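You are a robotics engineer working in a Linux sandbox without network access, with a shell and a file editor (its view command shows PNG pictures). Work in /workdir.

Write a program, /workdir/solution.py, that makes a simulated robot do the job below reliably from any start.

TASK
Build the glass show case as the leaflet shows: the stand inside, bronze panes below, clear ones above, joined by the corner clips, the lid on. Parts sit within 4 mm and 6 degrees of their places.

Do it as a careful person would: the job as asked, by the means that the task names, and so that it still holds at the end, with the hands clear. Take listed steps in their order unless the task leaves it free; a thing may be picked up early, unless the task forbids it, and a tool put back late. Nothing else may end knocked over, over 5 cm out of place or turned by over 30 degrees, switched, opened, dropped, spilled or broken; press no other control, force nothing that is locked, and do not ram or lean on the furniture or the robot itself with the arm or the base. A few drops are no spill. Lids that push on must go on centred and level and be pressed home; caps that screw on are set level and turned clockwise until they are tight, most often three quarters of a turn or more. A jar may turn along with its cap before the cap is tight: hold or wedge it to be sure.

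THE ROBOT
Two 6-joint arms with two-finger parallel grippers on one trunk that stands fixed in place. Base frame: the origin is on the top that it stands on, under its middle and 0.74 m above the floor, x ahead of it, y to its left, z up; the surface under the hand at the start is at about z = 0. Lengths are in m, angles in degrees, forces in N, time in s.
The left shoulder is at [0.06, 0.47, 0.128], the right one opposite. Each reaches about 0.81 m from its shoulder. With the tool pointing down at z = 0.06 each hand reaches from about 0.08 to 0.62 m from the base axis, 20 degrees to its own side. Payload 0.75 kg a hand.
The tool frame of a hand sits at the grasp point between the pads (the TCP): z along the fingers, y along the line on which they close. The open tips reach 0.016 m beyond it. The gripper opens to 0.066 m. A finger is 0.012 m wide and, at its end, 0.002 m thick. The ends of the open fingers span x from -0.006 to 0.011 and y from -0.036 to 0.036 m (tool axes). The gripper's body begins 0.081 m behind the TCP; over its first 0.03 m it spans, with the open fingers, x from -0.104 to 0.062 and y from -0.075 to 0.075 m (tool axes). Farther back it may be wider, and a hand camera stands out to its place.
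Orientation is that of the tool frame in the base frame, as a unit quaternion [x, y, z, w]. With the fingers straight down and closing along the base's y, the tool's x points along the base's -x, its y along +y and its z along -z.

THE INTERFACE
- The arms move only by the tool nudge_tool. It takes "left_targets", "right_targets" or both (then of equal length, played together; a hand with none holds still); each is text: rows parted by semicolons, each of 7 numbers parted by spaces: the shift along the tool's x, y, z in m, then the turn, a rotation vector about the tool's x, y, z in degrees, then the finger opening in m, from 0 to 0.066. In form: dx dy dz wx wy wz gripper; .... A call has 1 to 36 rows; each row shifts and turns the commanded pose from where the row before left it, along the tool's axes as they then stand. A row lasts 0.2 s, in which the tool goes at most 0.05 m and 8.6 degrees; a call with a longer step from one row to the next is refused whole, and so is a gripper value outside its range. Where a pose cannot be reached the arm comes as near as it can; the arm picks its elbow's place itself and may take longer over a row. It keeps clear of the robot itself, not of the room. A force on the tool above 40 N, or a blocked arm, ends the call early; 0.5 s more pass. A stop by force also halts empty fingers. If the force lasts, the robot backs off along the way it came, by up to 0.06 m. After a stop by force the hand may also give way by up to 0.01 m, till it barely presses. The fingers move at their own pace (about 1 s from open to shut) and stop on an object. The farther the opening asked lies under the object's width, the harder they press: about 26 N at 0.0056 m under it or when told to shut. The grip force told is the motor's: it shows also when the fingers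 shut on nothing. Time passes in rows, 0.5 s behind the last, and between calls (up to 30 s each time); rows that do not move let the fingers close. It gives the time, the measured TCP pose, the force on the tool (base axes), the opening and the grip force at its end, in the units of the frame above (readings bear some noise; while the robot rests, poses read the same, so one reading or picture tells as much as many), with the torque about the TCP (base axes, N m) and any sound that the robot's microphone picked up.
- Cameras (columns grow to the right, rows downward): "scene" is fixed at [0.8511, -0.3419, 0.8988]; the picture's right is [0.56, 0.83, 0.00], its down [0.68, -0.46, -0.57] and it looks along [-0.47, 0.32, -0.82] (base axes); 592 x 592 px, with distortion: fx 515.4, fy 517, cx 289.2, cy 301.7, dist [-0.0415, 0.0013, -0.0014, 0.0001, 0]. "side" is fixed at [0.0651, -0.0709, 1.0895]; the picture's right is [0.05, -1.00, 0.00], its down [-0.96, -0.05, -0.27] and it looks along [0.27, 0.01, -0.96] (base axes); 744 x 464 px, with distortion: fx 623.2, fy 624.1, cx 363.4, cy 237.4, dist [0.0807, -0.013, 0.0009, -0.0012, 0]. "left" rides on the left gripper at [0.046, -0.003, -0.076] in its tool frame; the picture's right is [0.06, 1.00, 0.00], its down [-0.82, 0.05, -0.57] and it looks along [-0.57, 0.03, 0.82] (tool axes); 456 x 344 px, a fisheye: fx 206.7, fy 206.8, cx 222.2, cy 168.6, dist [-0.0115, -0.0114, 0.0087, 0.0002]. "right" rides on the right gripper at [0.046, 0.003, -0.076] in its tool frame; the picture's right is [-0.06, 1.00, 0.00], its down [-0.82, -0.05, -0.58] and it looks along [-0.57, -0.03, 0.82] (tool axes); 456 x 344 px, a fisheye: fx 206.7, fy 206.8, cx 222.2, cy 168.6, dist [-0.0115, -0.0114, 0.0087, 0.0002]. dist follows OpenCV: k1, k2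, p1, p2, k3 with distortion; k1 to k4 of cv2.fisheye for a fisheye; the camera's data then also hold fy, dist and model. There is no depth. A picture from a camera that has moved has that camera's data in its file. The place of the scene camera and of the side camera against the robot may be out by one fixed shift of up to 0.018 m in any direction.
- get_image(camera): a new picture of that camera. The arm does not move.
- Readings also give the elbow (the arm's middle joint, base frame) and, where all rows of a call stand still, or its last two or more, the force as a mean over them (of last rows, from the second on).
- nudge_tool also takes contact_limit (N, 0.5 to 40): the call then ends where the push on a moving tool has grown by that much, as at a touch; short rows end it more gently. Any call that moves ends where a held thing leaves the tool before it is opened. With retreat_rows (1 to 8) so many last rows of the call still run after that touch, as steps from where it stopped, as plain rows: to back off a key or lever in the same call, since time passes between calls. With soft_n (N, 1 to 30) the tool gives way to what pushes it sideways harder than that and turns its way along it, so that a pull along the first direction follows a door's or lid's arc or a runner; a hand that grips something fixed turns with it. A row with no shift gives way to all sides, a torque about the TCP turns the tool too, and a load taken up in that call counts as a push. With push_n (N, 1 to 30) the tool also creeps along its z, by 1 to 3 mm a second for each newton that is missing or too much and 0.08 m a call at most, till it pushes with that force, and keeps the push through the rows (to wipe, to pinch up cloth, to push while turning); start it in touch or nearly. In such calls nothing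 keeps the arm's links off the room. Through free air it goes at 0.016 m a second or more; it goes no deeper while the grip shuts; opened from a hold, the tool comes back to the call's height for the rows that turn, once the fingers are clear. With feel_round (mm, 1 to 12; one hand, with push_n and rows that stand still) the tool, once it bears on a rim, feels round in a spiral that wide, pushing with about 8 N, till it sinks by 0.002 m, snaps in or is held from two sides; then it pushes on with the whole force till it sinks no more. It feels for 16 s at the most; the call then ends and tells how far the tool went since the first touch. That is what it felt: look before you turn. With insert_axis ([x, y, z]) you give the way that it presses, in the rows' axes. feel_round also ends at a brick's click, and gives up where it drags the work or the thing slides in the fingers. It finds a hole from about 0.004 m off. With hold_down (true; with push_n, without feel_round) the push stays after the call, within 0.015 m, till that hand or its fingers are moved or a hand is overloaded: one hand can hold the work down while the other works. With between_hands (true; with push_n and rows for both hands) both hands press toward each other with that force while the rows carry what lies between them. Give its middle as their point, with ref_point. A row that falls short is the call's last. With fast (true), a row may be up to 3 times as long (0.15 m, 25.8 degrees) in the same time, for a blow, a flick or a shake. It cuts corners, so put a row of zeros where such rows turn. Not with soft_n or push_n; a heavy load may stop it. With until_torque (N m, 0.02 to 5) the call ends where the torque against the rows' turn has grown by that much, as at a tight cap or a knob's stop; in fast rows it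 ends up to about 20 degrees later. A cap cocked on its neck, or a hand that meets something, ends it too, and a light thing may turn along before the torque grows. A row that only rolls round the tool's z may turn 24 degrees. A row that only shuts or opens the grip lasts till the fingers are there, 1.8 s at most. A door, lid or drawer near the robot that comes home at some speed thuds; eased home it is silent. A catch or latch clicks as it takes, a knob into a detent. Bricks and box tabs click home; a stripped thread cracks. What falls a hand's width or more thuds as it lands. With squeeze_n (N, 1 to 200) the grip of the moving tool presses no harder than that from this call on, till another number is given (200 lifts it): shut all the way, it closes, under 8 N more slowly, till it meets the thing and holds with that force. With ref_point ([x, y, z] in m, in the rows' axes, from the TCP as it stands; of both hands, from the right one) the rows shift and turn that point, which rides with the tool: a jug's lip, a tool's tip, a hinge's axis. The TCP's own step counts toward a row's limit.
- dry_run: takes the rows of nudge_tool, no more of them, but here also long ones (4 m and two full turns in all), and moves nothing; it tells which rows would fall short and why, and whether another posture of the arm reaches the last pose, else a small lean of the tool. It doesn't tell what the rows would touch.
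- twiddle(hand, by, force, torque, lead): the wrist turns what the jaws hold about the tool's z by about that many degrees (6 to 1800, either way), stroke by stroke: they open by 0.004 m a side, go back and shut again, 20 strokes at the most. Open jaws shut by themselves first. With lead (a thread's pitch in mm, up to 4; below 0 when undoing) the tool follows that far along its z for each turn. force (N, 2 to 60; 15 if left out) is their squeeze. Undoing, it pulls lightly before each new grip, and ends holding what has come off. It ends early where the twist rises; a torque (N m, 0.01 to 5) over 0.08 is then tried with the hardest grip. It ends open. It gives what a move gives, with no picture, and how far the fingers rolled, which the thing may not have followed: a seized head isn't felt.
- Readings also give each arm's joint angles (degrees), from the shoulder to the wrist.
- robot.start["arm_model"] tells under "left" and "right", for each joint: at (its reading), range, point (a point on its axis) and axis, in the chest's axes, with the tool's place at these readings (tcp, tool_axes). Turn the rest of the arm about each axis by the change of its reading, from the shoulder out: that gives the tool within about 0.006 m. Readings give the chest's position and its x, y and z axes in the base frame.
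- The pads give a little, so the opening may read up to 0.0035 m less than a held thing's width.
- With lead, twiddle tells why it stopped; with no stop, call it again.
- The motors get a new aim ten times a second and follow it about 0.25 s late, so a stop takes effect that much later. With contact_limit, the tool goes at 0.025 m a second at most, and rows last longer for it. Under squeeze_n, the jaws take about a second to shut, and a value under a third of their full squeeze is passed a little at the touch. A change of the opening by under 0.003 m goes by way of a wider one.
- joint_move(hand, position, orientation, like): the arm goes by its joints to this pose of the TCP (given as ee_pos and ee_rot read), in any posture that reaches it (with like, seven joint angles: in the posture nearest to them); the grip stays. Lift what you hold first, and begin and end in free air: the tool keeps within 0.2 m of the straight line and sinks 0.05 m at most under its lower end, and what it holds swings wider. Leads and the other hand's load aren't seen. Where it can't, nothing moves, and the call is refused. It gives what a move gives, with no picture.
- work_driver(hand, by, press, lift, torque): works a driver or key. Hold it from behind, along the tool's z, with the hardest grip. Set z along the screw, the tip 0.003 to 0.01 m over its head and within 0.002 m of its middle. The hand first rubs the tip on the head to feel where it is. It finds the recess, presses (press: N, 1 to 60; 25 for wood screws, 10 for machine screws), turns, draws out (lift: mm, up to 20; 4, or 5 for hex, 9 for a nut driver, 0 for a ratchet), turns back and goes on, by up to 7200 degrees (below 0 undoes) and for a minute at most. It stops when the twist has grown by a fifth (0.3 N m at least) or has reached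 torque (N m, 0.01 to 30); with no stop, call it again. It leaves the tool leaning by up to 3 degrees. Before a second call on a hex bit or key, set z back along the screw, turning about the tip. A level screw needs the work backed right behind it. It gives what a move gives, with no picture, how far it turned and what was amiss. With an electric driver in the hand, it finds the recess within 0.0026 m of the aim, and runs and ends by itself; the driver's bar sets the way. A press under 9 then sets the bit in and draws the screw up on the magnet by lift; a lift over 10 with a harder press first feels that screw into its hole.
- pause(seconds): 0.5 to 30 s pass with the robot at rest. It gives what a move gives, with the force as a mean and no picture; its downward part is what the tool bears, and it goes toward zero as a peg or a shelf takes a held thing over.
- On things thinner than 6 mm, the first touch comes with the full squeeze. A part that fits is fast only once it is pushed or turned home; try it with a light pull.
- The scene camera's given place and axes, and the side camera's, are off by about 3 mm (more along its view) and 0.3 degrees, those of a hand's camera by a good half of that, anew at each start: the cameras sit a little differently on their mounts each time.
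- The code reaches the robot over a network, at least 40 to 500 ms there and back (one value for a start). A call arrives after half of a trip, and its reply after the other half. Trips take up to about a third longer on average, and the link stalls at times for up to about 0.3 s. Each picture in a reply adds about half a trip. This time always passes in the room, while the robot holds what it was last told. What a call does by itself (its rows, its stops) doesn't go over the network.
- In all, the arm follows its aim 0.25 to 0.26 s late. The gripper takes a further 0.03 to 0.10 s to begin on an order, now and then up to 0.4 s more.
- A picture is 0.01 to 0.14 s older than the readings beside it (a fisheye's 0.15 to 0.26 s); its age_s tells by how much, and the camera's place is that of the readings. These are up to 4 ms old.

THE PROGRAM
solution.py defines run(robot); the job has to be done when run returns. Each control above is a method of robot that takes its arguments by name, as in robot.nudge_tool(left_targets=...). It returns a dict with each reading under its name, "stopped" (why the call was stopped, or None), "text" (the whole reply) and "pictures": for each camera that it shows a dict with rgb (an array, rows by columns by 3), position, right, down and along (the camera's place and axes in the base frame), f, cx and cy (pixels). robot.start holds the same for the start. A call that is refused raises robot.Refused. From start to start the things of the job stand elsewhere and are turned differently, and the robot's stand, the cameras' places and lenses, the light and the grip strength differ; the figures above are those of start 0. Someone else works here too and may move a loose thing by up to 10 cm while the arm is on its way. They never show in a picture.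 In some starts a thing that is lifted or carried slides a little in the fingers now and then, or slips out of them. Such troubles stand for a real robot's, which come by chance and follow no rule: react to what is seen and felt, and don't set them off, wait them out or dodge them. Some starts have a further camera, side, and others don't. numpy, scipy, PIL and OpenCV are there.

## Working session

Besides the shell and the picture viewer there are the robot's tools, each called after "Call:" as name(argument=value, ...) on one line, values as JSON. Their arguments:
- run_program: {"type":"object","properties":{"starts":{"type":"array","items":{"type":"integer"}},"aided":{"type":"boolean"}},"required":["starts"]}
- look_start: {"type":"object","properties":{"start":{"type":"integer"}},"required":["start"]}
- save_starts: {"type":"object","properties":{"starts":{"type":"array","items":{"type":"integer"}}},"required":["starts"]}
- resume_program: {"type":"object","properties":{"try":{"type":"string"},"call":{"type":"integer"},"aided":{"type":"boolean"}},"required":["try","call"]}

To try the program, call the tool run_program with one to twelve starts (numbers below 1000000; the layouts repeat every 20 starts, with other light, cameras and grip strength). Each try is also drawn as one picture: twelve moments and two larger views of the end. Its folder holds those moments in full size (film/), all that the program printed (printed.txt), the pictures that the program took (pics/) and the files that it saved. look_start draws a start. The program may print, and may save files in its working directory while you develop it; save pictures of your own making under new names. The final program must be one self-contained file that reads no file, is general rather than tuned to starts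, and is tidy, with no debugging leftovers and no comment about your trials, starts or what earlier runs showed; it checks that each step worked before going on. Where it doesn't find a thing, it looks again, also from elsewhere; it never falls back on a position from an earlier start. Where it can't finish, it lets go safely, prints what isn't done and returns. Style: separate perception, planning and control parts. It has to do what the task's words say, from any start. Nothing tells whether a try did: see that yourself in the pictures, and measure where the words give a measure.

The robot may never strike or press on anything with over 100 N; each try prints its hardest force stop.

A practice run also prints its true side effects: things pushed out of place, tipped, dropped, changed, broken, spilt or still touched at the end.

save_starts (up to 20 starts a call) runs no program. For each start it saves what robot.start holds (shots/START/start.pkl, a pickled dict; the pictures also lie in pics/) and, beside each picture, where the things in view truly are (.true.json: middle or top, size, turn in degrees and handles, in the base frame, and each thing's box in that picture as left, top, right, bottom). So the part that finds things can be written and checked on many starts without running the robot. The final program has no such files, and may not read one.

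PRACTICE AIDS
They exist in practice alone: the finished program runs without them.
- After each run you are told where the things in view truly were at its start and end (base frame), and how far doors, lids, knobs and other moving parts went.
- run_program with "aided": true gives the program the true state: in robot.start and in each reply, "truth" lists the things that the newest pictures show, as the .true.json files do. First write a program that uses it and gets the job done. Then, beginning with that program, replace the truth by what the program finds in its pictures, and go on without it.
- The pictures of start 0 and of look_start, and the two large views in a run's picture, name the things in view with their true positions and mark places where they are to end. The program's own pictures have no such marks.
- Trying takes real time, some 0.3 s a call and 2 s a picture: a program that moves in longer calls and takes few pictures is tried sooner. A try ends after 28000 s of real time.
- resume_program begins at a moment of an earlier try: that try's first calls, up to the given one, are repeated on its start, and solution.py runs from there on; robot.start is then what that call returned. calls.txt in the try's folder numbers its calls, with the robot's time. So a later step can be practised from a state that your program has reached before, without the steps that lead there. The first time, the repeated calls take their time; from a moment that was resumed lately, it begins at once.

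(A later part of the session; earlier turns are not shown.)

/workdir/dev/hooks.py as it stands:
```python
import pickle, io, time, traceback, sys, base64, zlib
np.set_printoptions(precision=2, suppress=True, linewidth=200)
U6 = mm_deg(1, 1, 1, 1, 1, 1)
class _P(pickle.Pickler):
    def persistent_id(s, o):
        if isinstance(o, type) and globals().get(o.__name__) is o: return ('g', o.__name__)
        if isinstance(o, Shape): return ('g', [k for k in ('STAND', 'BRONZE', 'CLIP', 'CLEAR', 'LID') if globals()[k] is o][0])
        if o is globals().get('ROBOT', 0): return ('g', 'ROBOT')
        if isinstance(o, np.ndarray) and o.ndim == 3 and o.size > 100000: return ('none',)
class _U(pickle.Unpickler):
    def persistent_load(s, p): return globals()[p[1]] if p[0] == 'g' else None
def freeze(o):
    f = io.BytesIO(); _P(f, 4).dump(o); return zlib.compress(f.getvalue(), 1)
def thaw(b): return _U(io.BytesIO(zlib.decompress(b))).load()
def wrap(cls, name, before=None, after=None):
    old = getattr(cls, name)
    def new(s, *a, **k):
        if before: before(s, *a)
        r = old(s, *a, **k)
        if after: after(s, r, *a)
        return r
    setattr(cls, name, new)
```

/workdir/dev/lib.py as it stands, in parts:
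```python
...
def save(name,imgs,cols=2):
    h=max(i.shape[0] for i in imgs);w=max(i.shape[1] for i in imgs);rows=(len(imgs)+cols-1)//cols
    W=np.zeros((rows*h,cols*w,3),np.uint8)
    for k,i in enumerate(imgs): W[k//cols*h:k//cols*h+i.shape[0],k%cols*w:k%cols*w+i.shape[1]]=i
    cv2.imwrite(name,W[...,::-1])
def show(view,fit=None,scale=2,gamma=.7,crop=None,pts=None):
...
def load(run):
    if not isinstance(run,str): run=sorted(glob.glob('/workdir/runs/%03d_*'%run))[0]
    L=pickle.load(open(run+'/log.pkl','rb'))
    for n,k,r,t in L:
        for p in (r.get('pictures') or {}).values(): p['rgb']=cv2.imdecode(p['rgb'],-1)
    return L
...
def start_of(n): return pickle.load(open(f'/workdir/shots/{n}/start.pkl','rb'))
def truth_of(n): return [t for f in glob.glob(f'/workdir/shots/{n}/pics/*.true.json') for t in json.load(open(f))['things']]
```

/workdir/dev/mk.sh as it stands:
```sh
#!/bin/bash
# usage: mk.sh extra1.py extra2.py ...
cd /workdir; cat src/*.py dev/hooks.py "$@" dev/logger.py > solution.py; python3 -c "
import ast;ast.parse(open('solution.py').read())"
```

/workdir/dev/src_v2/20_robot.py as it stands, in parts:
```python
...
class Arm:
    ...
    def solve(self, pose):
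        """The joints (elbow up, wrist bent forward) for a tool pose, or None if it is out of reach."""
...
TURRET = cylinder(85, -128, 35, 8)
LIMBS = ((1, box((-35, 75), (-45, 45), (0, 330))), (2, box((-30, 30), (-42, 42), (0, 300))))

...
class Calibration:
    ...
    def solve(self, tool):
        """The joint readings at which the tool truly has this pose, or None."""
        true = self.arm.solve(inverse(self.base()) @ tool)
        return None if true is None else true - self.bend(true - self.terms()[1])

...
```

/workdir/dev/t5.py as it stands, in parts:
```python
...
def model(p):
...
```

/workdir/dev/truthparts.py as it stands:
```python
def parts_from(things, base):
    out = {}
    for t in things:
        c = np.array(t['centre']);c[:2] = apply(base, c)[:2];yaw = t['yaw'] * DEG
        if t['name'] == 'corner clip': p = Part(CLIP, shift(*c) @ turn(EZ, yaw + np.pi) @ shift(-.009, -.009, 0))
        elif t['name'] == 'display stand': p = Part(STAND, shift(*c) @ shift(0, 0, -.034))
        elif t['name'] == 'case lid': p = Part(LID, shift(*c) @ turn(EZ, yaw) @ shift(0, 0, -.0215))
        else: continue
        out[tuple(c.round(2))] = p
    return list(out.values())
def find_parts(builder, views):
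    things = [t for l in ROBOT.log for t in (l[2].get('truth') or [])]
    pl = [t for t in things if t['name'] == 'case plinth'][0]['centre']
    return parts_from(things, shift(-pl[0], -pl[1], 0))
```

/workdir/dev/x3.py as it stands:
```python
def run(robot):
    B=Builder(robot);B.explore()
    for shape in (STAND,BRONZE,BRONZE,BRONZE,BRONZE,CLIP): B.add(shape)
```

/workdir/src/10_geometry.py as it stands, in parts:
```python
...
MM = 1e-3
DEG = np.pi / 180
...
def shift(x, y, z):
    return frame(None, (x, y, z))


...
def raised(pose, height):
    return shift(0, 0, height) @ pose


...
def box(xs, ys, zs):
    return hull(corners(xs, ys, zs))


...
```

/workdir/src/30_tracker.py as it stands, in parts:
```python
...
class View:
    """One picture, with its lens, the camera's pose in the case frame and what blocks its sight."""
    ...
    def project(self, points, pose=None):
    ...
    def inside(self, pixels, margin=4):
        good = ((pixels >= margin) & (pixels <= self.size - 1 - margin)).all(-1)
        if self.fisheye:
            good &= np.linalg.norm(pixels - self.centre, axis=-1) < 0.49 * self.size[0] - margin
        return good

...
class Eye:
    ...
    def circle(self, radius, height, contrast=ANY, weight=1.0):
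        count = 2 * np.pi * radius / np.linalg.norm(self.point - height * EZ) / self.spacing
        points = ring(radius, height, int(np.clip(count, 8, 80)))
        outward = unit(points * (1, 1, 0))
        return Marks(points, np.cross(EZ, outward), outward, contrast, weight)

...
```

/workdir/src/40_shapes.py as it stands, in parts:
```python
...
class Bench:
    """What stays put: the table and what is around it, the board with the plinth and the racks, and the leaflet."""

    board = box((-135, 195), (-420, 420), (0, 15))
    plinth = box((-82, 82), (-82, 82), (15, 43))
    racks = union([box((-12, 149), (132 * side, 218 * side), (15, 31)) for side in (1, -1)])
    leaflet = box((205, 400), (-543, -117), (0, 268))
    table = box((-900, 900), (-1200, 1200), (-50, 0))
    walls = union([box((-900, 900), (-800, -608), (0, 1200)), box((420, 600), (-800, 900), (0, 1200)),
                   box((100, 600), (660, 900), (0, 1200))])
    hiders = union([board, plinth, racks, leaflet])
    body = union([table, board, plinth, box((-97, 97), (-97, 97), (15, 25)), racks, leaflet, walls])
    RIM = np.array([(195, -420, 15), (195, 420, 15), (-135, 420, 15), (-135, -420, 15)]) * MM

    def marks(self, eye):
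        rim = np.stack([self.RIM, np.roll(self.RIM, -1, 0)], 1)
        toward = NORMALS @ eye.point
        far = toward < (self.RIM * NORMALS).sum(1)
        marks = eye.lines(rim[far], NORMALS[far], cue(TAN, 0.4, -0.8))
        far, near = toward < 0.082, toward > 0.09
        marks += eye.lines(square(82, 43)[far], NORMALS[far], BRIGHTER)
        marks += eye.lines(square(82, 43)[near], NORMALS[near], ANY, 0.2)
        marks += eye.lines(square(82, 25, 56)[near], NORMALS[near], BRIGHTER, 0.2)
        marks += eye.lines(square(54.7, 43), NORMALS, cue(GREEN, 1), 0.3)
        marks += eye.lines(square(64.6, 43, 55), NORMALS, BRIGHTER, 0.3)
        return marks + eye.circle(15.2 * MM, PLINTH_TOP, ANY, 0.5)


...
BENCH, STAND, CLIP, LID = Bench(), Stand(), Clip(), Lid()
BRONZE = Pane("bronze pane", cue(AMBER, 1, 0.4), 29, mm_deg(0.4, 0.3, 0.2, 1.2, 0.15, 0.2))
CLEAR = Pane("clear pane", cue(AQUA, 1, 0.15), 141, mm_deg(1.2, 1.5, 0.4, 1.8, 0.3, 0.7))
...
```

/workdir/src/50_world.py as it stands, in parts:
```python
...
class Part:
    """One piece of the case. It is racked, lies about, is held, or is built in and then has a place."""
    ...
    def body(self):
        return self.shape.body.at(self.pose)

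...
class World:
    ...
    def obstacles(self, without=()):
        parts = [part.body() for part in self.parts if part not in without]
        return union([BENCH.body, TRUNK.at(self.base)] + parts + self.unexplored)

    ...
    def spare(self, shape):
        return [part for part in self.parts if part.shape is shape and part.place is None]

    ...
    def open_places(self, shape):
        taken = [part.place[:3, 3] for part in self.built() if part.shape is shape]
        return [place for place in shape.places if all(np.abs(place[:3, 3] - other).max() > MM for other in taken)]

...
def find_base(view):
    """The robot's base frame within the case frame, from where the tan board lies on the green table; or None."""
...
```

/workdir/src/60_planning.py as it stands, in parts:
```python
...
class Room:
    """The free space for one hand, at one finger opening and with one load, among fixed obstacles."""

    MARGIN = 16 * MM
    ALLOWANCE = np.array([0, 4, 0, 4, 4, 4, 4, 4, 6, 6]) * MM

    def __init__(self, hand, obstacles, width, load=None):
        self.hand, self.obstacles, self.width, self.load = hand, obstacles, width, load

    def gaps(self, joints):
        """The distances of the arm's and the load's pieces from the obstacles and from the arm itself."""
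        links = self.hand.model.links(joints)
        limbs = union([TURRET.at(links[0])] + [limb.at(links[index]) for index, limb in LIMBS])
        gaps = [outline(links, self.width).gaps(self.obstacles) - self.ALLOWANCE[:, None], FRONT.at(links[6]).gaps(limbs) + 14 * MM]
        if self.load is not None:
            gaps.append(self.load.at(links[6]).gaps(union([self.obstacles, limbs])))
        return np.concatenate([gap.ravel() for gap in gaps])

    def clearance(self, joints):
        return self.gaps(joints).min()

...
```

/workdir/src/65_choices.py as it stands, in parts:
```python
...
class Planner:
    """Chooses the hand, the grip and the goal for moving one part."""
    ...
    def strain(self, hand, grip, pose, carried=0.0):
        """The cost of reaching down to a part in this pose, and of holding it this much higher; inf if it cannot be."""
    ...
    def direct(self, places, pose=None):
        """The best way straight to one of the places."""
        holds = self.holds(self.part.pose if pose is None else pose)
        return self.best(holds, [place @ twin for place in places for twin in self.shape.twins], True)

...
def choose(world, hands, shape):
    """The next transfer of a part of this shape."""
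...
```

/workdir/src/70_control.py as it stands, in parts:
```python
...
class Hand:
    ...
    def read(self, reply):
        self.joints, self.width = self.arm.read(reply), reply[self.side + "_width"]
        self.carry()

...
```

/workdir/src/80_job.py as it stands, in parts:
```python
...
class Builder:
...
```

```bash
cd /workdir; cat > dev/t.py <<'E'
exec(open('dev/lib.py').read());exec(open('dev/truthparts.py').read())
class R: pass
for n in map(int,sys.argv[1:]):
    r=R();r.start=start_of(n);B=Builder(r);T=truth_of(n);pl=[t for t in T if t['name']=='case plinth'][0]['centre']
    base=shift(-pl[0],-pl[1],0);B.world.base=base;W=B.world
    for h in B.hands: h.model.rough_base=base
    W.unexplored=[];W.parts=[p for p in W.parts if p.shape is CLEAR]
    for sh in (STAND,BRONZE,CLIP):
        for p in sh.places: q=Part(sh,p);q.place=p;W.parts.append(q)
    part=W.parts[0];P=Planner(W,B.hands,part)
    for h in B.hands:
      for gi,g in enumerate(CLEAR.grips):
        o=[]
        for pose in (part.pose,W.parts[1].pose,CLEAR.places[0],CLEAR.places[0]@CLEAR.twins[1]):
            tool=pose@g.tool;q=h.model.solve(tool)
            if q is None: o.append('-');continue
            gp=Room(h,P.obstacles,.021).gaps(q);q2=h.model.solve(raised(tool,.04))
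            o.append('%s e%.0f/%s p%.0f c%.0f@%d'%('%.1f'%P.strain(h,g,pose,.04 if len(o)>1 else 0),q[2]/DEG,'%.0f'%(q2[2]/DEG) if q2 is not None else '-',q[4]/DEG,gp.min()/MM,gp.argmin()//len(P.obstacles.counts)))
        if gi%2==0 and (o[0]!='-') and (o[2]!='-' or o[3]!='-'): print(n,h.side,gi,o)
E
python3 dev/t.py 3 12
```

```text
3 left 6 ['inf e29/- p55 c-12@5', '-', '-', '1.8 e68/60 p87 c3@7']
3 left 10 ['inf e43/35 p49 c-9@4', 'inf e29/- p56 c-27@5', '-', 'inf e69/60 p88 c-12@7']
3 left 12 ['inf e59/54 p32 c-25@4', 'inf e50/45 p37 c-27@5', '-', 'inf e74/67 p87 c-33@7']
3 right 2 ['0.4 e107/102 p81 c6@5', '0.7 e101/96 p81 c5@5', '-', 'inf e40/- p102 c19@10']
3 right 4 ['inf e99/95 p94 c-3@5', 'inf e93/89 p94 c-27@5', '-', 'inf e53/40 p93 c17@10']
3 right 6 ['inf e92/88 p104 c-12@5', 'inf e86/82 p105 c-27@5', '-', 'inf e61/51 p89 c3@7']
3 right 8 ['inf e94/89 p96 c-3@5', 'inf e88/83 p97 c-14@5', '-', 'inf e54/41 p94 c5@5']
3 right 10 ['inf e88/84 p106 c-9@4', 'inf e82/77 p107 c-27@5', '-', 'inf e62/52 p90 c-12@7']
3 right 12 ['inf e83/80 p114 c-25@4', 'inf e77/73 p115 c-27@5', '-', 'inf e67/59 p88 c-33@7']
3 right 16 ['0.2 e125/120 p56 c11@0', '0.3 e119/114 p57 c8@0', 'inf e40/- p102 c19@10', '-']
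3 right 18 ['0.6 e134/129 p48 c6@0', '0.6 e127/122 p51 c6@0', 'inf e53/40 p93 c17@10', '-']
3 right 20 ['0.8 e140/135 p49 c6@0', '0.8 e133/129 p51 c6@0', 'inf e61/51 p89 c3@7', '-']
3 right 22 ['0.3 e136/130 p51 c11@0', '0.4 e129/124 p53 c8@2', 'inf e54/41 p94 c5@5', '-']
3 right 24 ['0.5 e142/137 p52 c10@0', '0.6 e134/130 p54 c8@0', 'inf e62/52 p90 c-12@7', '-']
3 right 26 ['0.8 e146/141 p56 c9@0', '0.8 e138/134 p58 c8@2', 'inf e67/59 p88 c-33@7', '-']
12 left 6 ['inf e49/42 p48 c-12@5', 'inf e35/23 p56 c-27@5', '-', '0.4 e81/73 p79 c29@10']
12 left 8 ['inf e33/- p68 c-3@5', '-', '-', '0.2 e75/66 p84 c32@10']
12 left 10 ['inf e57/51 p45 c-9@4', 'inf e46/39 p52 c-27@5', '-', '0.4 e82/75 p80 c29@10']
12 left 12 ['inf e69/65 p33 c-25@4', 'inf e60/56 p38 c-27@5', '-', '0.6 e88/81 p78 c28@10']
12 right 6 ['inf e70/66 p112 c-12@5', 'inf e62/56 p114 c-27@5', '-', 'inf e28/- p96 c-4@10']
12 right 10 ['inf e65/60 p114 c-9@4', 'inf e55/49 p117 c-27@5', '-', 'inf e31/- p96 c-3@10']
12 right 12 ['inf e58/- p124 c-25@4', '-', '-', 'inf e43/28 p90 c21@9']
12 right 20 ['0.8 e127/123 p46 c6@0', '0.8 e120/116 p49 c6@0', 'inf e28/- p96 c-4@10', '-']
12 right 24 ['0.5 e129/125 p48 c10@0', '0.6 e121/117 p51 c8@0', 'inf e31/- p96 c-3@10', '-']
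12 right 26 ['0.8 e134/130 p51 c9@0', '0.8 e125/122 p54 c8@2', 'inf e43/28 p90 c21@9', '-']
```

```bash
cd /workdir; cat >> dev/t.py <<'E'
    h=B.hands[1]
    for gi in (4,5,18,19,22,23,26,27):
      for tw in CLEAR.twins:
        tool=CLEAR.places[0]@tw@CLEAR.grips[gi].tool;q=h.model.solve(tool);q2=h.model.solve(raised(tool,.04))
        if q is not None and q2 is not None: print('R',gi,(q/DEG).round(),(q2/DEG).round(),Room(h,P.obstacles,.021).clearance(q2),h.model.solve(part.pose@CLEAR.grips[gi].tool))
E
python3 dev/t.py 3 12 | grep ^R
```

```text
R 4 [  80.   28.   53.  -30.   93. -103.] [  80.   31.   40.  -30.  102. -109.] 0.0019363250098505137 [ 1.06  0.24  1.73 -0.25  1.63 -0.47]
R 5 [ 79.  28.  52. -29.  93.  76.] [ 79.  31.  38. -30. 102.  70.] -0.0016544463453780477 [ 1.05  0.22  1.74 -0.25  1.63  2.66]
R 18 [  80.   28.   53.  -30.   93. -103.] [  80.   31.   40.  -30.  102. -109.] 0.0019363250098505137 [ 0.6  -0.26  2.34  0.59  0.84  1.82]
R 19 [ 79.  28.  52. -29.  93.  76.] [ 79.  31.  38. -30. 102.  70.] -0.0016544463453780477 [ 0.62 -0.26  2.32  0.58  0.84 -1.29]
R 22 [  82.   27.   54.  -30.   94. -101.] [  82.   30.   41.  -31.  103. -106.] 0.0013217597091170086 [ 0.52 -0.31  2.37  0.59  0.89  1.76]
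R 23 [ 82.  27.  53. -30.  94.  78.] [ 82.  30.  40. -31. 103.  73.] -0.0023012061158048224 [ 0.54 -0.3   2.36  0.58  0.89 -1.36]
R 26 [ 89.  25.  67. -52.  88. -89.] [ 89.  25.  59. -52.  93. -95.] -0.03327377860759187 [ 0.27 -0.26  2.54  1.16  0.97  1.08]
R 27 [ 89.  25.  67. -52.  88.  91.] [ 89.  25.  58. -52.  93.  84.] -0.030202274721228935 [ 0.28 -0.27  2.53  1.16  0.97 -2.04]
R 26 [  84.   39.   43.  -52.   90. -100.] [  84.   43.   28.  -52.   97. -109.] -0.007029117320128743 [ 0.4  -0.06  2.33  1.21  0.89  1.13]
R 27 [ 84.  39.  42. -52.  90.  79.] [ 84.  45.  25. -52.  98.  70.] -0.003839051953049939 [ 0.41 -0.06  2.32  1.2   0.89 -1.98]
```

```bash
cd /workdir; cat >> dev/t.py <<'E'
        if q is not None and q2 is not None:
            g=Room(h,P.obstacles,.021).gaps(q2);n_=len(P.obstacles.counts);print('Q',gi,[(divmod(k,n_),round(g[k]*1000)) for k in np.argsort(g)[:3]],n_,len(BENCH.body.counts))
E
python3 dev/t.py 3 12 | grep ^Q
```

```text
Q 4 [((np.int64(10), np.int64(2)), 2), ((np.int64(5), np.int64(10)), 26), ((np.int64(10), np.int64(5)), 29)] 29 10
Q 5 [((np.int64(10), np.int64(2)), -2), ((np.int64(10), np.int64(5)), 16), ((np.int64(7), np.int64(10)), 44)] 29 10
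Q 18 [((np.int64(10), np.int64(2)), 2), ((np.int64(5), np.int64(10)), 26), ((np.int64(10), np.int64(5)), 29)] 29 10
Q 19 [((np.int64(10), np.int64(2)), -2), ((np.int64(10), np.int64(5)), 16), ((np.int64(7), np.int64(10)), 44)] 29 10
Q 22 [((np.int64(10), np.int64(2)), 1), ((np.int64(5), np.int64(10)), 5), ((np.int64(7), np.int64(10)), 20)] 29 10
Q 23 [((np.int64(10), np.int64(2)), -2), ((np.int64(10), np.int64(5)), 18), ((np.int64(7), np.int64(10)), 24)] 29 10
Q 26 [((np.int64(7), np.int64(10)), -33), ((np.int64(9), np.int64(10)), -23), ((np.int64(5), np.int64(10)), -12)] 29 10
Q 27 [((np.int64(7), np.int64(10)), -30), ((np.int64(9), np.int64(10)), -20), ((np.int64(10), np.int64(2)), 11)] 29 10
Q 26 [((np.int64(10), np.int64(2)), -7), ((np.int64(9), np.int64(10)), 21), ((np.int64(10), np.int64(5)), 26)] 29 10
Q 27 [((np.int64(10), np.int64(2)), -4), ((np.int64(9), np.int64(10)), 23), ((np.int64(10), np.int64(5)), 26)] 29 10
```

View /workdir/runs/009_start3/film/07_132s.png

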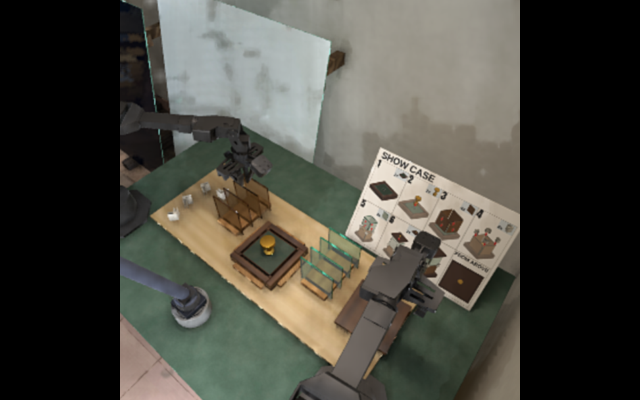

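```bash
cd /workdir; python3 - <<'E'
p='src/20_robot.py';s=open(p).read()
s=s.replace("(2, box((-30, 30), (-42, 42), (0, 300))))","(2, box((-30, 30), (-42, 42), (0, 205))),\n         (3, box((-24, 24), (-40, 40), (-95, 0))))")
open(p,'w').write(s)
p='src/60_planning.py';s=open(p).read()
s=s.replace("4, 4, 6, 6]) * MM","4, 4, 6, 6, 6]) * MM").replace("gaps(limbs) + 14 * MM]","gaps(limbs) + 12 * MM]")
open(p,'w').write(s)
E
python3 dev/plan.py 3 5 12 | grep -v bronze| grep -v clip| cut -c1-150
```

```text
3 stand left [163. 362.] -> [0. 0.] True cost 0.1 z [ 0.   -0.26 -0.97] xz -0.3 [116.  -3.  46.   9.] [68. -6. 65. 25.] 0 1.1s
3 clear pane right [   5. -175.] -> [ -0. -60.] True cost 0.1 z [ 0.  0. -1.] xz 0.0 [116.   0.  68. -39.] [74.  0. 96. 61.] 2 0.7s
3 clear pane right [  47. -175.] -> [60. -0.] True cost 0.2 z [ 0.    0.26 -0.97] xz 0.3 [119.  14.  57. 121.] [ 65.   9.  85. 145.] 2 0.5s
3 clear pane right [  89. -175.] -> [-60.   0.] True cost 0.1 z [ 0.  0. -1.] xz 0.0 [104.   0.  70. 130.] [ 63.   0.  99. -18.] 2 0.3s
NONE clear pane
3 lid right [  33. -346.] -> [0. 0.] True cost 0.1 z [ 0.    0.26 -0.97] xz -0.3 [147.  -7.  40.  21.] [ 63.   7.  90. -27.] 3 0.9s
5 stand left [158. 383.] -> [0. 0.] True cost 0.1 z [ 0.13 -0.22 -0.97] xz -0.3 [108.   1.  48.  -5.] [62.  1. 67. -6.] 0 1.5s
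5 clear pane right [  89. -175.] -> [ -0. -60.] True cost 0.1 z [ 0.  0. -1.] xz 0.0 [ 93.   0.  73. -53.] [66.  0. 98. 55.] 2 1.1s
5 clear pane right [  47. -175.] -> [60. -0.] True cost 0.5 z [ 0.    0.5  -0.87] xz -0.5 [119.  34.  56. -86.] [ 75.  22.  72. -49.] 2 0.8s
5 clear pane right [   5. -175.] -> [-60.   0.] True cost 0.1 z [ 0.    0.26 -0.97] xz -0.3 [117.  14.  58. -59.] [ 75.   7.  81. -27.] 2 0.5s
NONE clear pane
5 lid right [  22. -363.] -> [0. 0.] True cost 0.3 z [ 0.13  0.22 -0.97] xz -0.3 [ 129.   16.   61. -122.] [57.  0. 91. -0.] 3 1.6s
12 stand left [230. 374.] -> [0. 0.] True cost 0.1 z [ 0.  0. -1.] xz 0.0 [77.  0. 73. 18.] [  58.    0.   84. -122.] 0 1.8s
12 clear pane right [   5. -175.] -> [ -0. -60.] True cost 0.2 z [ 0.26 -0.   -0.97] xz 0.3 [111.  13.  57. 128.] [  63.  -14.   92. -116.] 2 0.9s
12 clear pane right [  89. -175.] -> [60. -0.] True cost 0.6 z [ 0.    0.5  -0.87] xz -0.5 [106.  33.  56. -79.] [ 63.  20.  74. -43.] 2 0.5s
12 clear pane right [  47. -175.] -> [-60.   0.] True cost 0.2 z [ 0.    0.26 -0.97] xz -0.3 [103.  13.  60. -56.] [ 60.   6.  86. -24.] 2 0.3s
NONE clear pane
12 lid right [  77. -412.] -> [0. 0.] True cost 0.4 z [ 0.    0.5  -0.87] xz 0.5 [124. -35.  60. -63.] [ 63.  17.  76. 145.] 3 1.0s
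```

```bash
cd /workdir; python3 dev/t.py 3 12 | grep -v '^R' | grep -E '^Q|right (18|22|26|4) ' | sed 's/np.int64//g'
```

```text
3 right 4 ['inf e99/95 p94 c-3@5', 'inf e93/89 p94 c-27@5', '-', '0.8 e53/40 p93 c20@11']
3 right 18 ['0.6 e134/129 p48 c6@0', '0.6 e127/122 p51 c6@0', '0.8 e53/40 p93 c20@11', '-']
3 right 22 ['0.3 e136/130 p51 c11@0', '0.4 e129/124 p53 c8@2', '1.0 e54/41 p94 c5@5', '-']
3 right 26 ['0.8 e146/141 p56 c9@0', '0.8 e138/134 p58 c8@2', 'inf e67/59 p88 c-33@7', '-']
Q 4 [(((11), (2)), 8), (((11), (7)), 24), (((5), (10)), 26)] 29 10
Q 5 [(((11), (2)), 6), (((11), (7)), 33), (((11), (3)), 34)] 29 10
Q 18 [(((11), (2)), 8), (((11), (7)), 24), (((5), (10)), 26)] 29 10
Q 19 [(((11), (2)), 6), (((11), (7)), 33), (((11), (3)), 34)] 29 10
Q 22 [(((5), (10)), 5), (((11), (2)), 11), (((7), (10)), 20)] 29 10
Q 23 [(((11), (2)), 9), (((7), (10)), 24), (((10), (10)), 28)] 29 10
Q 26 [(((7), (10)), -33), (((10), (10)), -27), (((5), (10)), -12)] 29 10
Q 27 [(((7), (10)), -30), (((10), (10)), -25), (((11), (2)), 27)] 29 10
12 right 26 ['0.8 e134/130 p51 c9@0', '0.8 e125/122 p54 c8@2', '2.7 e43/28 p90 c4@10', '-']
Q 26 [(((10), (10)), 8), (((11), (2)), 12), (((9), (10)), 23)] 29 10
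Q 27 [(((11), (2)), 10), (((10), (10)), 12), (((9), (10)), 25)] 29 10
```

```bash
cd /workdir; cat > dev/t2.py <<'E'
exec(open('dev/lib.py').read());exec(open('dev/truthparts.py').read())
class R: pass
n=3
r=R();r.start=start_of(n);B=Builder(r);T=truth_of(n);pl=[t for t in T if t['name']=='case plinth'][0]['centre']
base=shift(-pl[0],-pl[1],0);B.world.base=base;W=B.world
for h in B.hands: h.model.rough_base=base
W.unexplored=[];W.parts=[p for p in W.parts if p.shape is CLEAR]
for sh in (STAND,BRONZE,CLIP):
    for p in sh.places: q=Part(sh,p);q.place=p;W.parts.append(q)
print([p[:3,3] for p in W.open_places(CLEAR)])
for part in W.spare(CLEAR):
    P=Planner(W,B.hands,part);print([round(P.direct([pl]).cost,1) for pl in W.open_places(CLEAR)])
t=choose(W,B.hands,CLEAR);print(t.cost,t.goal[:3,3])
E
python3 dev/t2.py
```

```text
[array([0.  , 0.06, 0.14]), array([-0.  , -0.06,  0.14]), array([ 0.06, -0.  ,  0.14]), array([-0.06,  0.  ,  0.14])]
[np.float64(0.9), np.float64(0.1), np.float64(0.2), np.float64(0.1)]
[np.float64(0.9), np.float64(0.1), np.float64(0.2), np.float64(0.1)]
[np.float64(0.9), np.float64(0.1), np.float64(0.2), np.float64(0.1)]
[inf, inf, inf, inf]
0.06453881354709871 [-0.   -0.06  0.14]
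```

```bash
cd /workdir; cat > dev/t2.py <<'E'
exec(open('dev/lib.py').read())
ims=[]
def draw(v,segs,sc):
    im=show(v,scale=sc).copy()
    for a,b in segs:
        P=np.linspace(a,b,30)*MM;u=(v.project(P)+.5)*sc-.5
        for p in u[v.inside(v.project(P),0)]: cv2.circle(im,(int(p[0]),int(p[1])),1,(255,0,255),-1)
    return im
import sys
x0,x1,h=map(float,sys.argv[1:4])
segs=[((x0,-543,0),(x0,-117,0)),((x1,-543,h),(x1,-117,h)),((x0,-543,0),(x1,-543,h)),((x0,-117,0),(x1,-117,h))]
for n,cam in ((0,'scene'),(3,'scene'),(0,'side')):
    s=start_of(n);T=truth_of(n);pl=[t for t in T if t['name']=='case plinth'][0]['centre']
    v=View(s['pictures'][cam]);find_base(v);ims.append(draw(v,segs,.8))
V=pickle.load(open('dev/V.pkl','rb'))
for k in ((7,14),(8,13),(7,41)): ims.append(draw(V[k],segs,1.2))
save('v/a.png',ims,3)
E
python3 dev/t2.py 210 320 265
```

```text
Traceback (most recent call last):
  File "/workdir/dev/t2.py", line 16, in <module>
    for k in ((7,14),(8,13),(7,41)): ims.append(draw(V[k],segs,1.2))
                                                ~~~~^^^^^^^^^^^^^^^
  File "/workdir/dev/t2.py", line 7, in draw
    for p in u[v.inside(v.project(P),0)]: cv2.circle(im,(int(p[0]),int(p[1])),1,(255,0,255),-1)
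               ~~~~~~~~^^^^^^^^^^^^^^^^
  File "/workdir/src/30_tracker.py", line 70, in inside
    good = ((pixels >= margin) & (pixels <= self.size - 1 - margin)).all(-1)
                                            ^^^^^^^^^
AttributeError: 'View' object has no attribute 'size'
```

View /workdir/v/a.png

```text
read_image /workdir/v/a.png failed: ret.returncode=1, ret.stderr=b'convert: the picture is 1824x5504 pixels; each side may be at most 4096\n'
```

```bash
cd /workdir; python3 - <<'E'
exec(open('dev/lib.py').read())
V=pickle.load(open('dev/V.pkl','rb'))
for v in V.values(): v.size=np.array(v.rgb.shape[1::-1])
pickle.dump(V,open('dev/V.pkl','wb'))
E
python3 dev/t2.py 210 320 265
```

```text
(no output)
```

View /workdir/v/a.png

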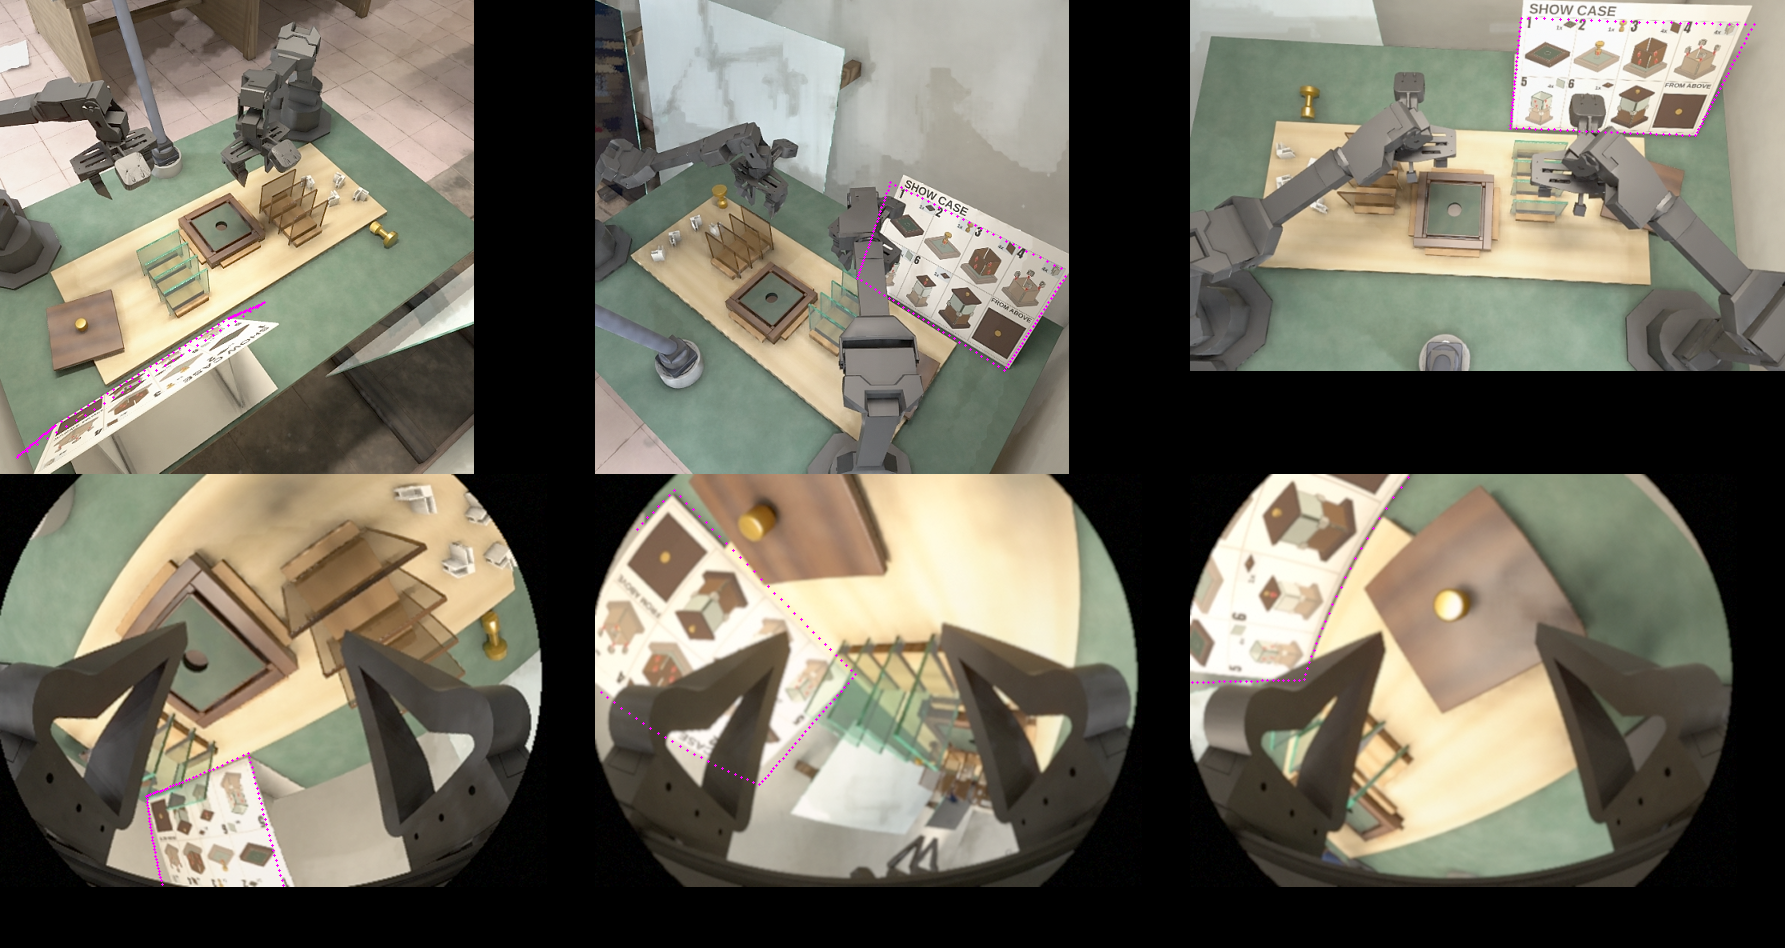

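```bash
cd /workdir; sed -i 's/leaflet = box((205, 400), (-543, -117), (0, 268))/leaflet = hull([(x, y, z) for x, z in ((207, 0), (350, 265), (400, 265), (400, 0)) for y in (-543, -117)])/' src/40_shapes.py; python3 dev/plan.py 3 5 12 | grep  clear| cut -c1-150; dev/mk.sh dev/truthparts.py dev/x3.py
```

```text
3 clear pane right [ 131. -175.] -> [ 0. 60.] True cost 0.9 z [ 0.5  -0.   -0.87] xz -0.5 [112.  34.  58. -87.] [ 53. -30.  94.  78.] 2 0.6s
3 clear pane right [   5. -175.] -> [ -0. -60.] True cost 0.1 z [ 0.  0. -1.] xz 0.0 [116.   0.  68. -39.] [74.  0. 96. 61.] 2 0.3s
3 clear pane right [  47. -175.] -> [60. -0.] True cost 0.2 z [ 0.    0.26 -0.97] xz 0.3 [119.  14.  57. 121.] [ 65.   9.  85. 145.] 2 0.2s
3 clear pane right [  89. -175.] -> [-60.   0.] True cost 0.1 z [ 0.  0. -1.] xz 0.0 [104.   0.  70. 130.] [ 63.   0.  99. -18.] 2 0.1s
5 clear pane right [  89. -175.] -> [ 0. 60.] True cost 0.8 z [ 0.67 -0.   -0.74] xz 0.7 [116.  50.  59.  76.] [  60.  -41.   87. -100.] 2 0.6s
5 clear pane right [   5. -175.] -> [ -0. -60.] True cost 0.1 z [ 0.  0. -1.] xz 0.0 [109.   0.  69. 134.] [66.  0. 98. 55.] 2 0.4s
5 clear pane right [  47. -175.] -> [60. -0.] True cost 0.4 z [ 0.    0.5  -0.87] xz 0.5 [118.  34.  54.  97.] [ 72.  22.  71. 133.] 2 0.3s
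5 clear pane right [ 131. -175.] -> [-60.   0.] True cost 0.1 z [ 0.    0.26 -0.97] xz -0.3 [ 92.  15.  66. -68.] [ 75.   7.  81. -27.] 2 0.1s
12 clear pane right [  89. -175.] -> [ 0. 60.] True cost 3.1 z [ 0.79 -0.   -0.62] xz 0.8 [117.  65.  56.  68.] [  43.  -52.   90. -100.] 2 0.5s
12 clear pane right [   5. -175.] -> [ -0. -60.] True cost 0.2 z [ 0.26 -0.   -0.97] xz 0.3 [111.  13.  57. 128.] [  63.  -14.   92. -116.] 2 0.4s
12 clear pane right [  47. -175.] -> [60. -0.] True cost 0.5 z [ 0.    0.5  -0.87] xz 0.5 [113.  33.  51. 104.] [ 59.  20.  74. 138.] 2 0.3s
12 clear pane right [ 131. -175.] -> [-60.   0.] True cost 0.2 z [ 0.    0.26 -0.97] xz -0.3 [ 85.  14.  67. -62.] [ 60.   6.  86. -24.] 2 0.1s
```

Call:
run_program(starts=[3], aided=true)

```text
start 3: the program ran to its end; ended at 169 s after 83 calls; force stops 0; side effects: case low1 is still touched; picture: runs/010_start3/film.png
truly, at the start (base frame, m): display stand middle [0.418, 0.312, 0.049], turned 71.0 degrees; case lid middle [0.288, -0.396, 0.037], turned -175.0 degrees; bronze pane middle [0.26, 0.125, 0.07], turned -90.0 degrees; clear pane middle [0.26, -0.225, 0.07], turned -90.0 degrees; corner clip middle [0.233, 0.305, 0.031], turned 56.0 degrees; bronze pane middle [0.302, 0.125, 0.07], turned -90.0 degrees; clear pane middle [0.302, -0.225, 0.07], turned -90.0 degrees; corner clip middle [0.169, 0.299, 0.031], turned -132.0 degrees; bronze pane middle [0.344, 0.125, 0.07], turned -90.0 degrees; clear pane middle [0.344, -0.225, 0.07], turned -90.0 degrees; corner clip middle [0.312, 0.304, 0.031], turned 68.0 degrees; bronze pane middle [0.386, 0.125, 0.07], turned -90.0 degrees; clear pane middle [0.386, -0.225, 0.07], turned -90.0 degrees; corner clip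 middle [0.335, 0.245, 0.031], turned -180.0 degrees; case plinth middle [0.255, -0.05, 0.029], turned -90.0 degrees; show case job board middle [0.285, -0.05, 0.016], turned -90.0 degrees
truly, at the end (base frame, m): display stand middle [0.255, -0.05, 0.061], turned 41.0 degrees; case lid middle [0.288, -0.396, 0.037], turned -175.0 degrees; bronze pane middle [0.26, 0.125, 0.07], turned -90.0 degrees; clear pane middle [0.26, -0.225, 0.07], turned -90.0 degrees; corner clip middle [0.233, 0.305, 0.031], turned 57.0 degrees; bronze pane middle [0.302, 0.124, 0.09], turned -90.0 degrees; clear pane middle [0.302, -0.225, 0.07], turned -90.0 degrees; corner clip middle [0.169, 0.299, 0.031], turned -132.0 degrees; bronze pane middle [0.255, 0.011, 0.082], turned -180.0 degrees; clear pane middle [0.344, -0.225, 0.07], turned -90.0 degrees; corner clip middle [0.312, 0.304, 0.031], turned 68.0 degrees; bronze pane middle [0.386, 0.125, 0.07], turned -90.0 degrees; clear pane middle [0.386, -0.225, 0.07], turned -90.0 degrees; corner clip middle [0.335, 0.245, 0.031], turned -180.0 degrees; case plinth middle [0.255, -0.05, 0.029], turned -90.0 degrees; show case job board middle [0.285, -0.05, 0.016], turned -90.0 degrees
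83 TROUBLE no free way for the right arm
Traceback (most recent call last):
  File "solution.py", line 1602, in add
    (self.insert if transfer.final else self.set_down)(transfer.hand, transfer.goal)
    ~~~~~~~~~~~~~~~~~~~~~~~~~~~~~~~~~~~~~~~~~~~~~~~~~~^^^^^^^^^^^^^^^^^^^^^^^^^^^^^^
  File "solution.py", line 1635, in new
    r = old(s, *a, **k)
  File "solution.py", line 1568, in insert
    self.go(hand, [posture(hand, raised(hover, 20 * MM))])
    ~~~~~~~^^^^^^^^^^^^^^^^^^^^^^^^^^^^^^^^^^^^^^^^^^^^^^^
  File "solution.py", line 1454, in go
    raise Trouble(f"no free way for the {hand.side} arm")
<run_path>.Trouble: no free way for the right arm
calls 83 real 250 in calls 227
```

```bash
cd /workdir; awk '$1>=10' runs/010_start3/trace.txt | cut -c1-170
```

```text
10    moved l 12 off -0.2 -0.5 0.0 -0.4 -0.3 -0.2 
12    moved l 8 off -0.9 0.8 1.0 0.1 -0.1 0.1 
13    moved r 10 off 1.5 0.1 -2.9 -0.6 0.8 0.2 
15    moved r 9 off 1.0 1.2 -1.4 -0.1 0.2 0.1 
16 FETCH stand left from 163.0 362.0 15.0 rest 0 to 0.0 0.0 27.0 final cost 0.1 lean 15 t 34
17    moved r 2 off 0.1 -0.5 1.6 0.1 -0.1 -0.0 
18    moved l 9 off -0.2 0.5 -1.2 -0.0 0.2 -0.1 
19    meas stand sup 0.63 n 133 d 0.3 -1.0 -0.4 -0.2 0.3 0.0
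20    moved l 6 off -1.0 0.5 -0.5 0.3 0.1 -0.1 
22    moved l 5 off 0.2 0.2 -0.7 0.0 -0.1 0.2 
22 insert
23    moved l 21 off -1.2 0.7 1.3 -0.3 -0.1 0.2 
24    moved l 4 off -1.1 1.4 -1.8 0.2 -0.0 0.2 
26    moved r 36 off -0.5 0.2 0.4 -0.1 0.0 0.0 
26   watcher at -114.0 -50.3 170.8
28    meas stand sup 0.49 n 237 d -1.2 1.2 0.7 0.9 0.9 0.0
28   survey keys -4.9 1.8 18.4 | -4.8 1.8 20.3 | -4.6 1.7 21.7 | -4.7 1.8 19.8 rot 1.1 7.8 0.2 seat 0.0 0.0 0.0 0.0 0.0 0.0 w 43.0
29    moved l 2 off 0.5 1.0 -3.3 0.7 0.2 0.3 
33    lined -1.0 0.7 -0.1 | -1.1 0.7 -0.2 rot -0.5 -0.1 0.2 trim [0.11 1.1  0.38 0.22 0.15 0.01]
35    meas stand sup 0.44 n 241 d 0.2 -0.1 0.4 -0.9 -0.6 -0.1
35   survey keys 0.9 -1.4 23.1 | 1.0 -1.3 24.0 | 1.0 -1.2 25.3 | 0.9 -1.3 24.5 rot -1.1 5.4 -0.2 seat 0.0 0.0 0.0 0.0 0.0 0.0 w 43.0
37    lined 0.3 0.0 -0.0 | 0.2 -0.0 0.0 rot 0.2 0.2 0.3 trim [0.21 1.1  0.38 0.18 0.26 0.14]
38    stroked, above aim by -0.1 at -0.9 2.7 41.5
39    moved l 21 off -0.9 -0.8 -0.2 0.2 -0.0 0.0 contact
40    moved l 4 off -0.3 -0.6 1.7 -0.0 -0.1 -0.1 contact
42    meas stand sup 0.61 n 160 d -0.8 1.1 0.4 1.0 0.9 0.1
42   survey keys -0.4 0.2 -0.6 | -0.4 0.2 -0.1 | -0.4 0.2 -0.3 | -0.4 0.2 -0.7 rot 1.4 0.7 0.0 seat 0.0 0.0 0.0 0.0 0.0 0.0 w 43.0
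42   ENTERED
42 let_go
44    moved l 5 off 0.8 -1.1 2.0 -0.2 -0.1 0.3 
45    meas stand sup 0.59 n 74 d 0.1 0.2 -0.2 -1.9 -0.3 0.0
45 FETCH bronze pane left from 89.0 175.0 15.0 rest - to 0.0 60.0 29.0 final cost 0.1 lean 0 t 129
47    moved r 35 off 1.6 0.7 1.0 -0.1 -0.5 0.3 
48    moved l 9 off 0.0 -0.5 0.7 -0.1 -0.3 0.1 
49    meas bronze pane sup 0.44 n 64 d 0.0 -0.1 -0.0 -0.0 0.0 0.1
50    moved l 7 off -0.1 0.0 -0.6 0.1 -0.1 -0.1 
52    moved l 5 off -0.1 0.2 -0.9 -0.2 -0.1 -0.0 
52 insert
53    moved l 23 off -1.2 -0.1 -3.0 0.6 0.2 -0.0 
54    moved l 3 off -0.3 0.2 0.1 0.1 -0.0 -0.2 
55    moved r 23 off 0.4 -0.6 -0.7 -0.0 -0.0 -0.2 
55   watcher at -138.7 -134.7 57.5
57    meas bronze pane sup 0.57 n 144 d -0.3 -0.7 0.7 -0.4 0.2 -0.3
57   survey keys -2.7 0.5 32.3 | -3.0 -0.4 24.4 rot -0.3 4.2 -0.5 seat 0.0 0.0 0.0 0.0 0.0 0.0 w 4.6
58    moved l 1 off 0.4 0.4 -1.5 0.1 0.2 -0.0 
62    lined 0.2 -0.3 -0.3 | 0.2 -0.3 0.2 rot -0.6 -0.2 0.0 trim [ 0.17  1.1   0.38  0.34 -0.03  0.29]
64    meas bronze pane sup 0.56 n 143 d -0.5 -0.4 0.6 -0.3 -0.1 -0.3
64   survey keys -2.7 -0.5 27.3 | -2.9 -0.5 19.9 rot 0.1 3.9 0.0 seat 0.0 0.0 0.0 0.0 0.0 0.0 w 4.6
68    lined 0.9 -0.3 -0.2 | 0.9 0.4 0.1 rot -0.5 -0.1 0.4 trim [0.22 1.1  0.38 0.27 0.15 0.18]
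69    stroked, above aim by 0.4 at -3.0 61.0 42.2
70    moved l 6 off -1.0 0.6 -0.6 0.1 0.3 -0.2 contact
71    moved l 3 off -0.1 0.7 0.6 -0.0 -0.1 -0.2 contact
73    meas bronze pane sup 0.57 n 114 d 0.1 0.9 0.5 0.3 -0.5 0.5
73   survey keys 0.3 0.9 -2.3 | 0.3 2.1 -1.1 rot 0.5 -0.6 0.6 seat 0.0 0.0 0.0 0.0 0.0 0.0 w 4.6
73   ENTERED
73 let_go
75    moved l 6 off 0.2 -0.6 -1.5 -0.5 -0.2 0.1 
76    meas bronze pane sup 0.86 n 37 d -0.0 0.0 -0.1 0.0 0.0 -0.1
76 FETCH bronze pane right from 47.0 175.0 15.0 rest - to -0.0 -60.0 29.0 final cost 0.4 lean 30 t 224
77    moved l 27 off -2.6 1.0 4.3 -0.0 -0.8 -0.1 
78    moved r 29 off 0.9 -0.8 4.0 0.3 -0.1 -0.1 
79    meas bronze pane sup 0.46 n 44 d -0.0 0.1 -0.0 0.0 -0.0 0.0
80    moved r 8 off 0.9 0.4 2.3 0.2 -0.1 0.0 
81    moved r 1 off 0.4 -0.1 0.0 0.1 -0.0 0.0 
83    moved r 5 off 0.4 -0.4 -10.6 -0.8 0.3 -0.1 
83 insert
83 TROUBLE no free way for the right arm
```

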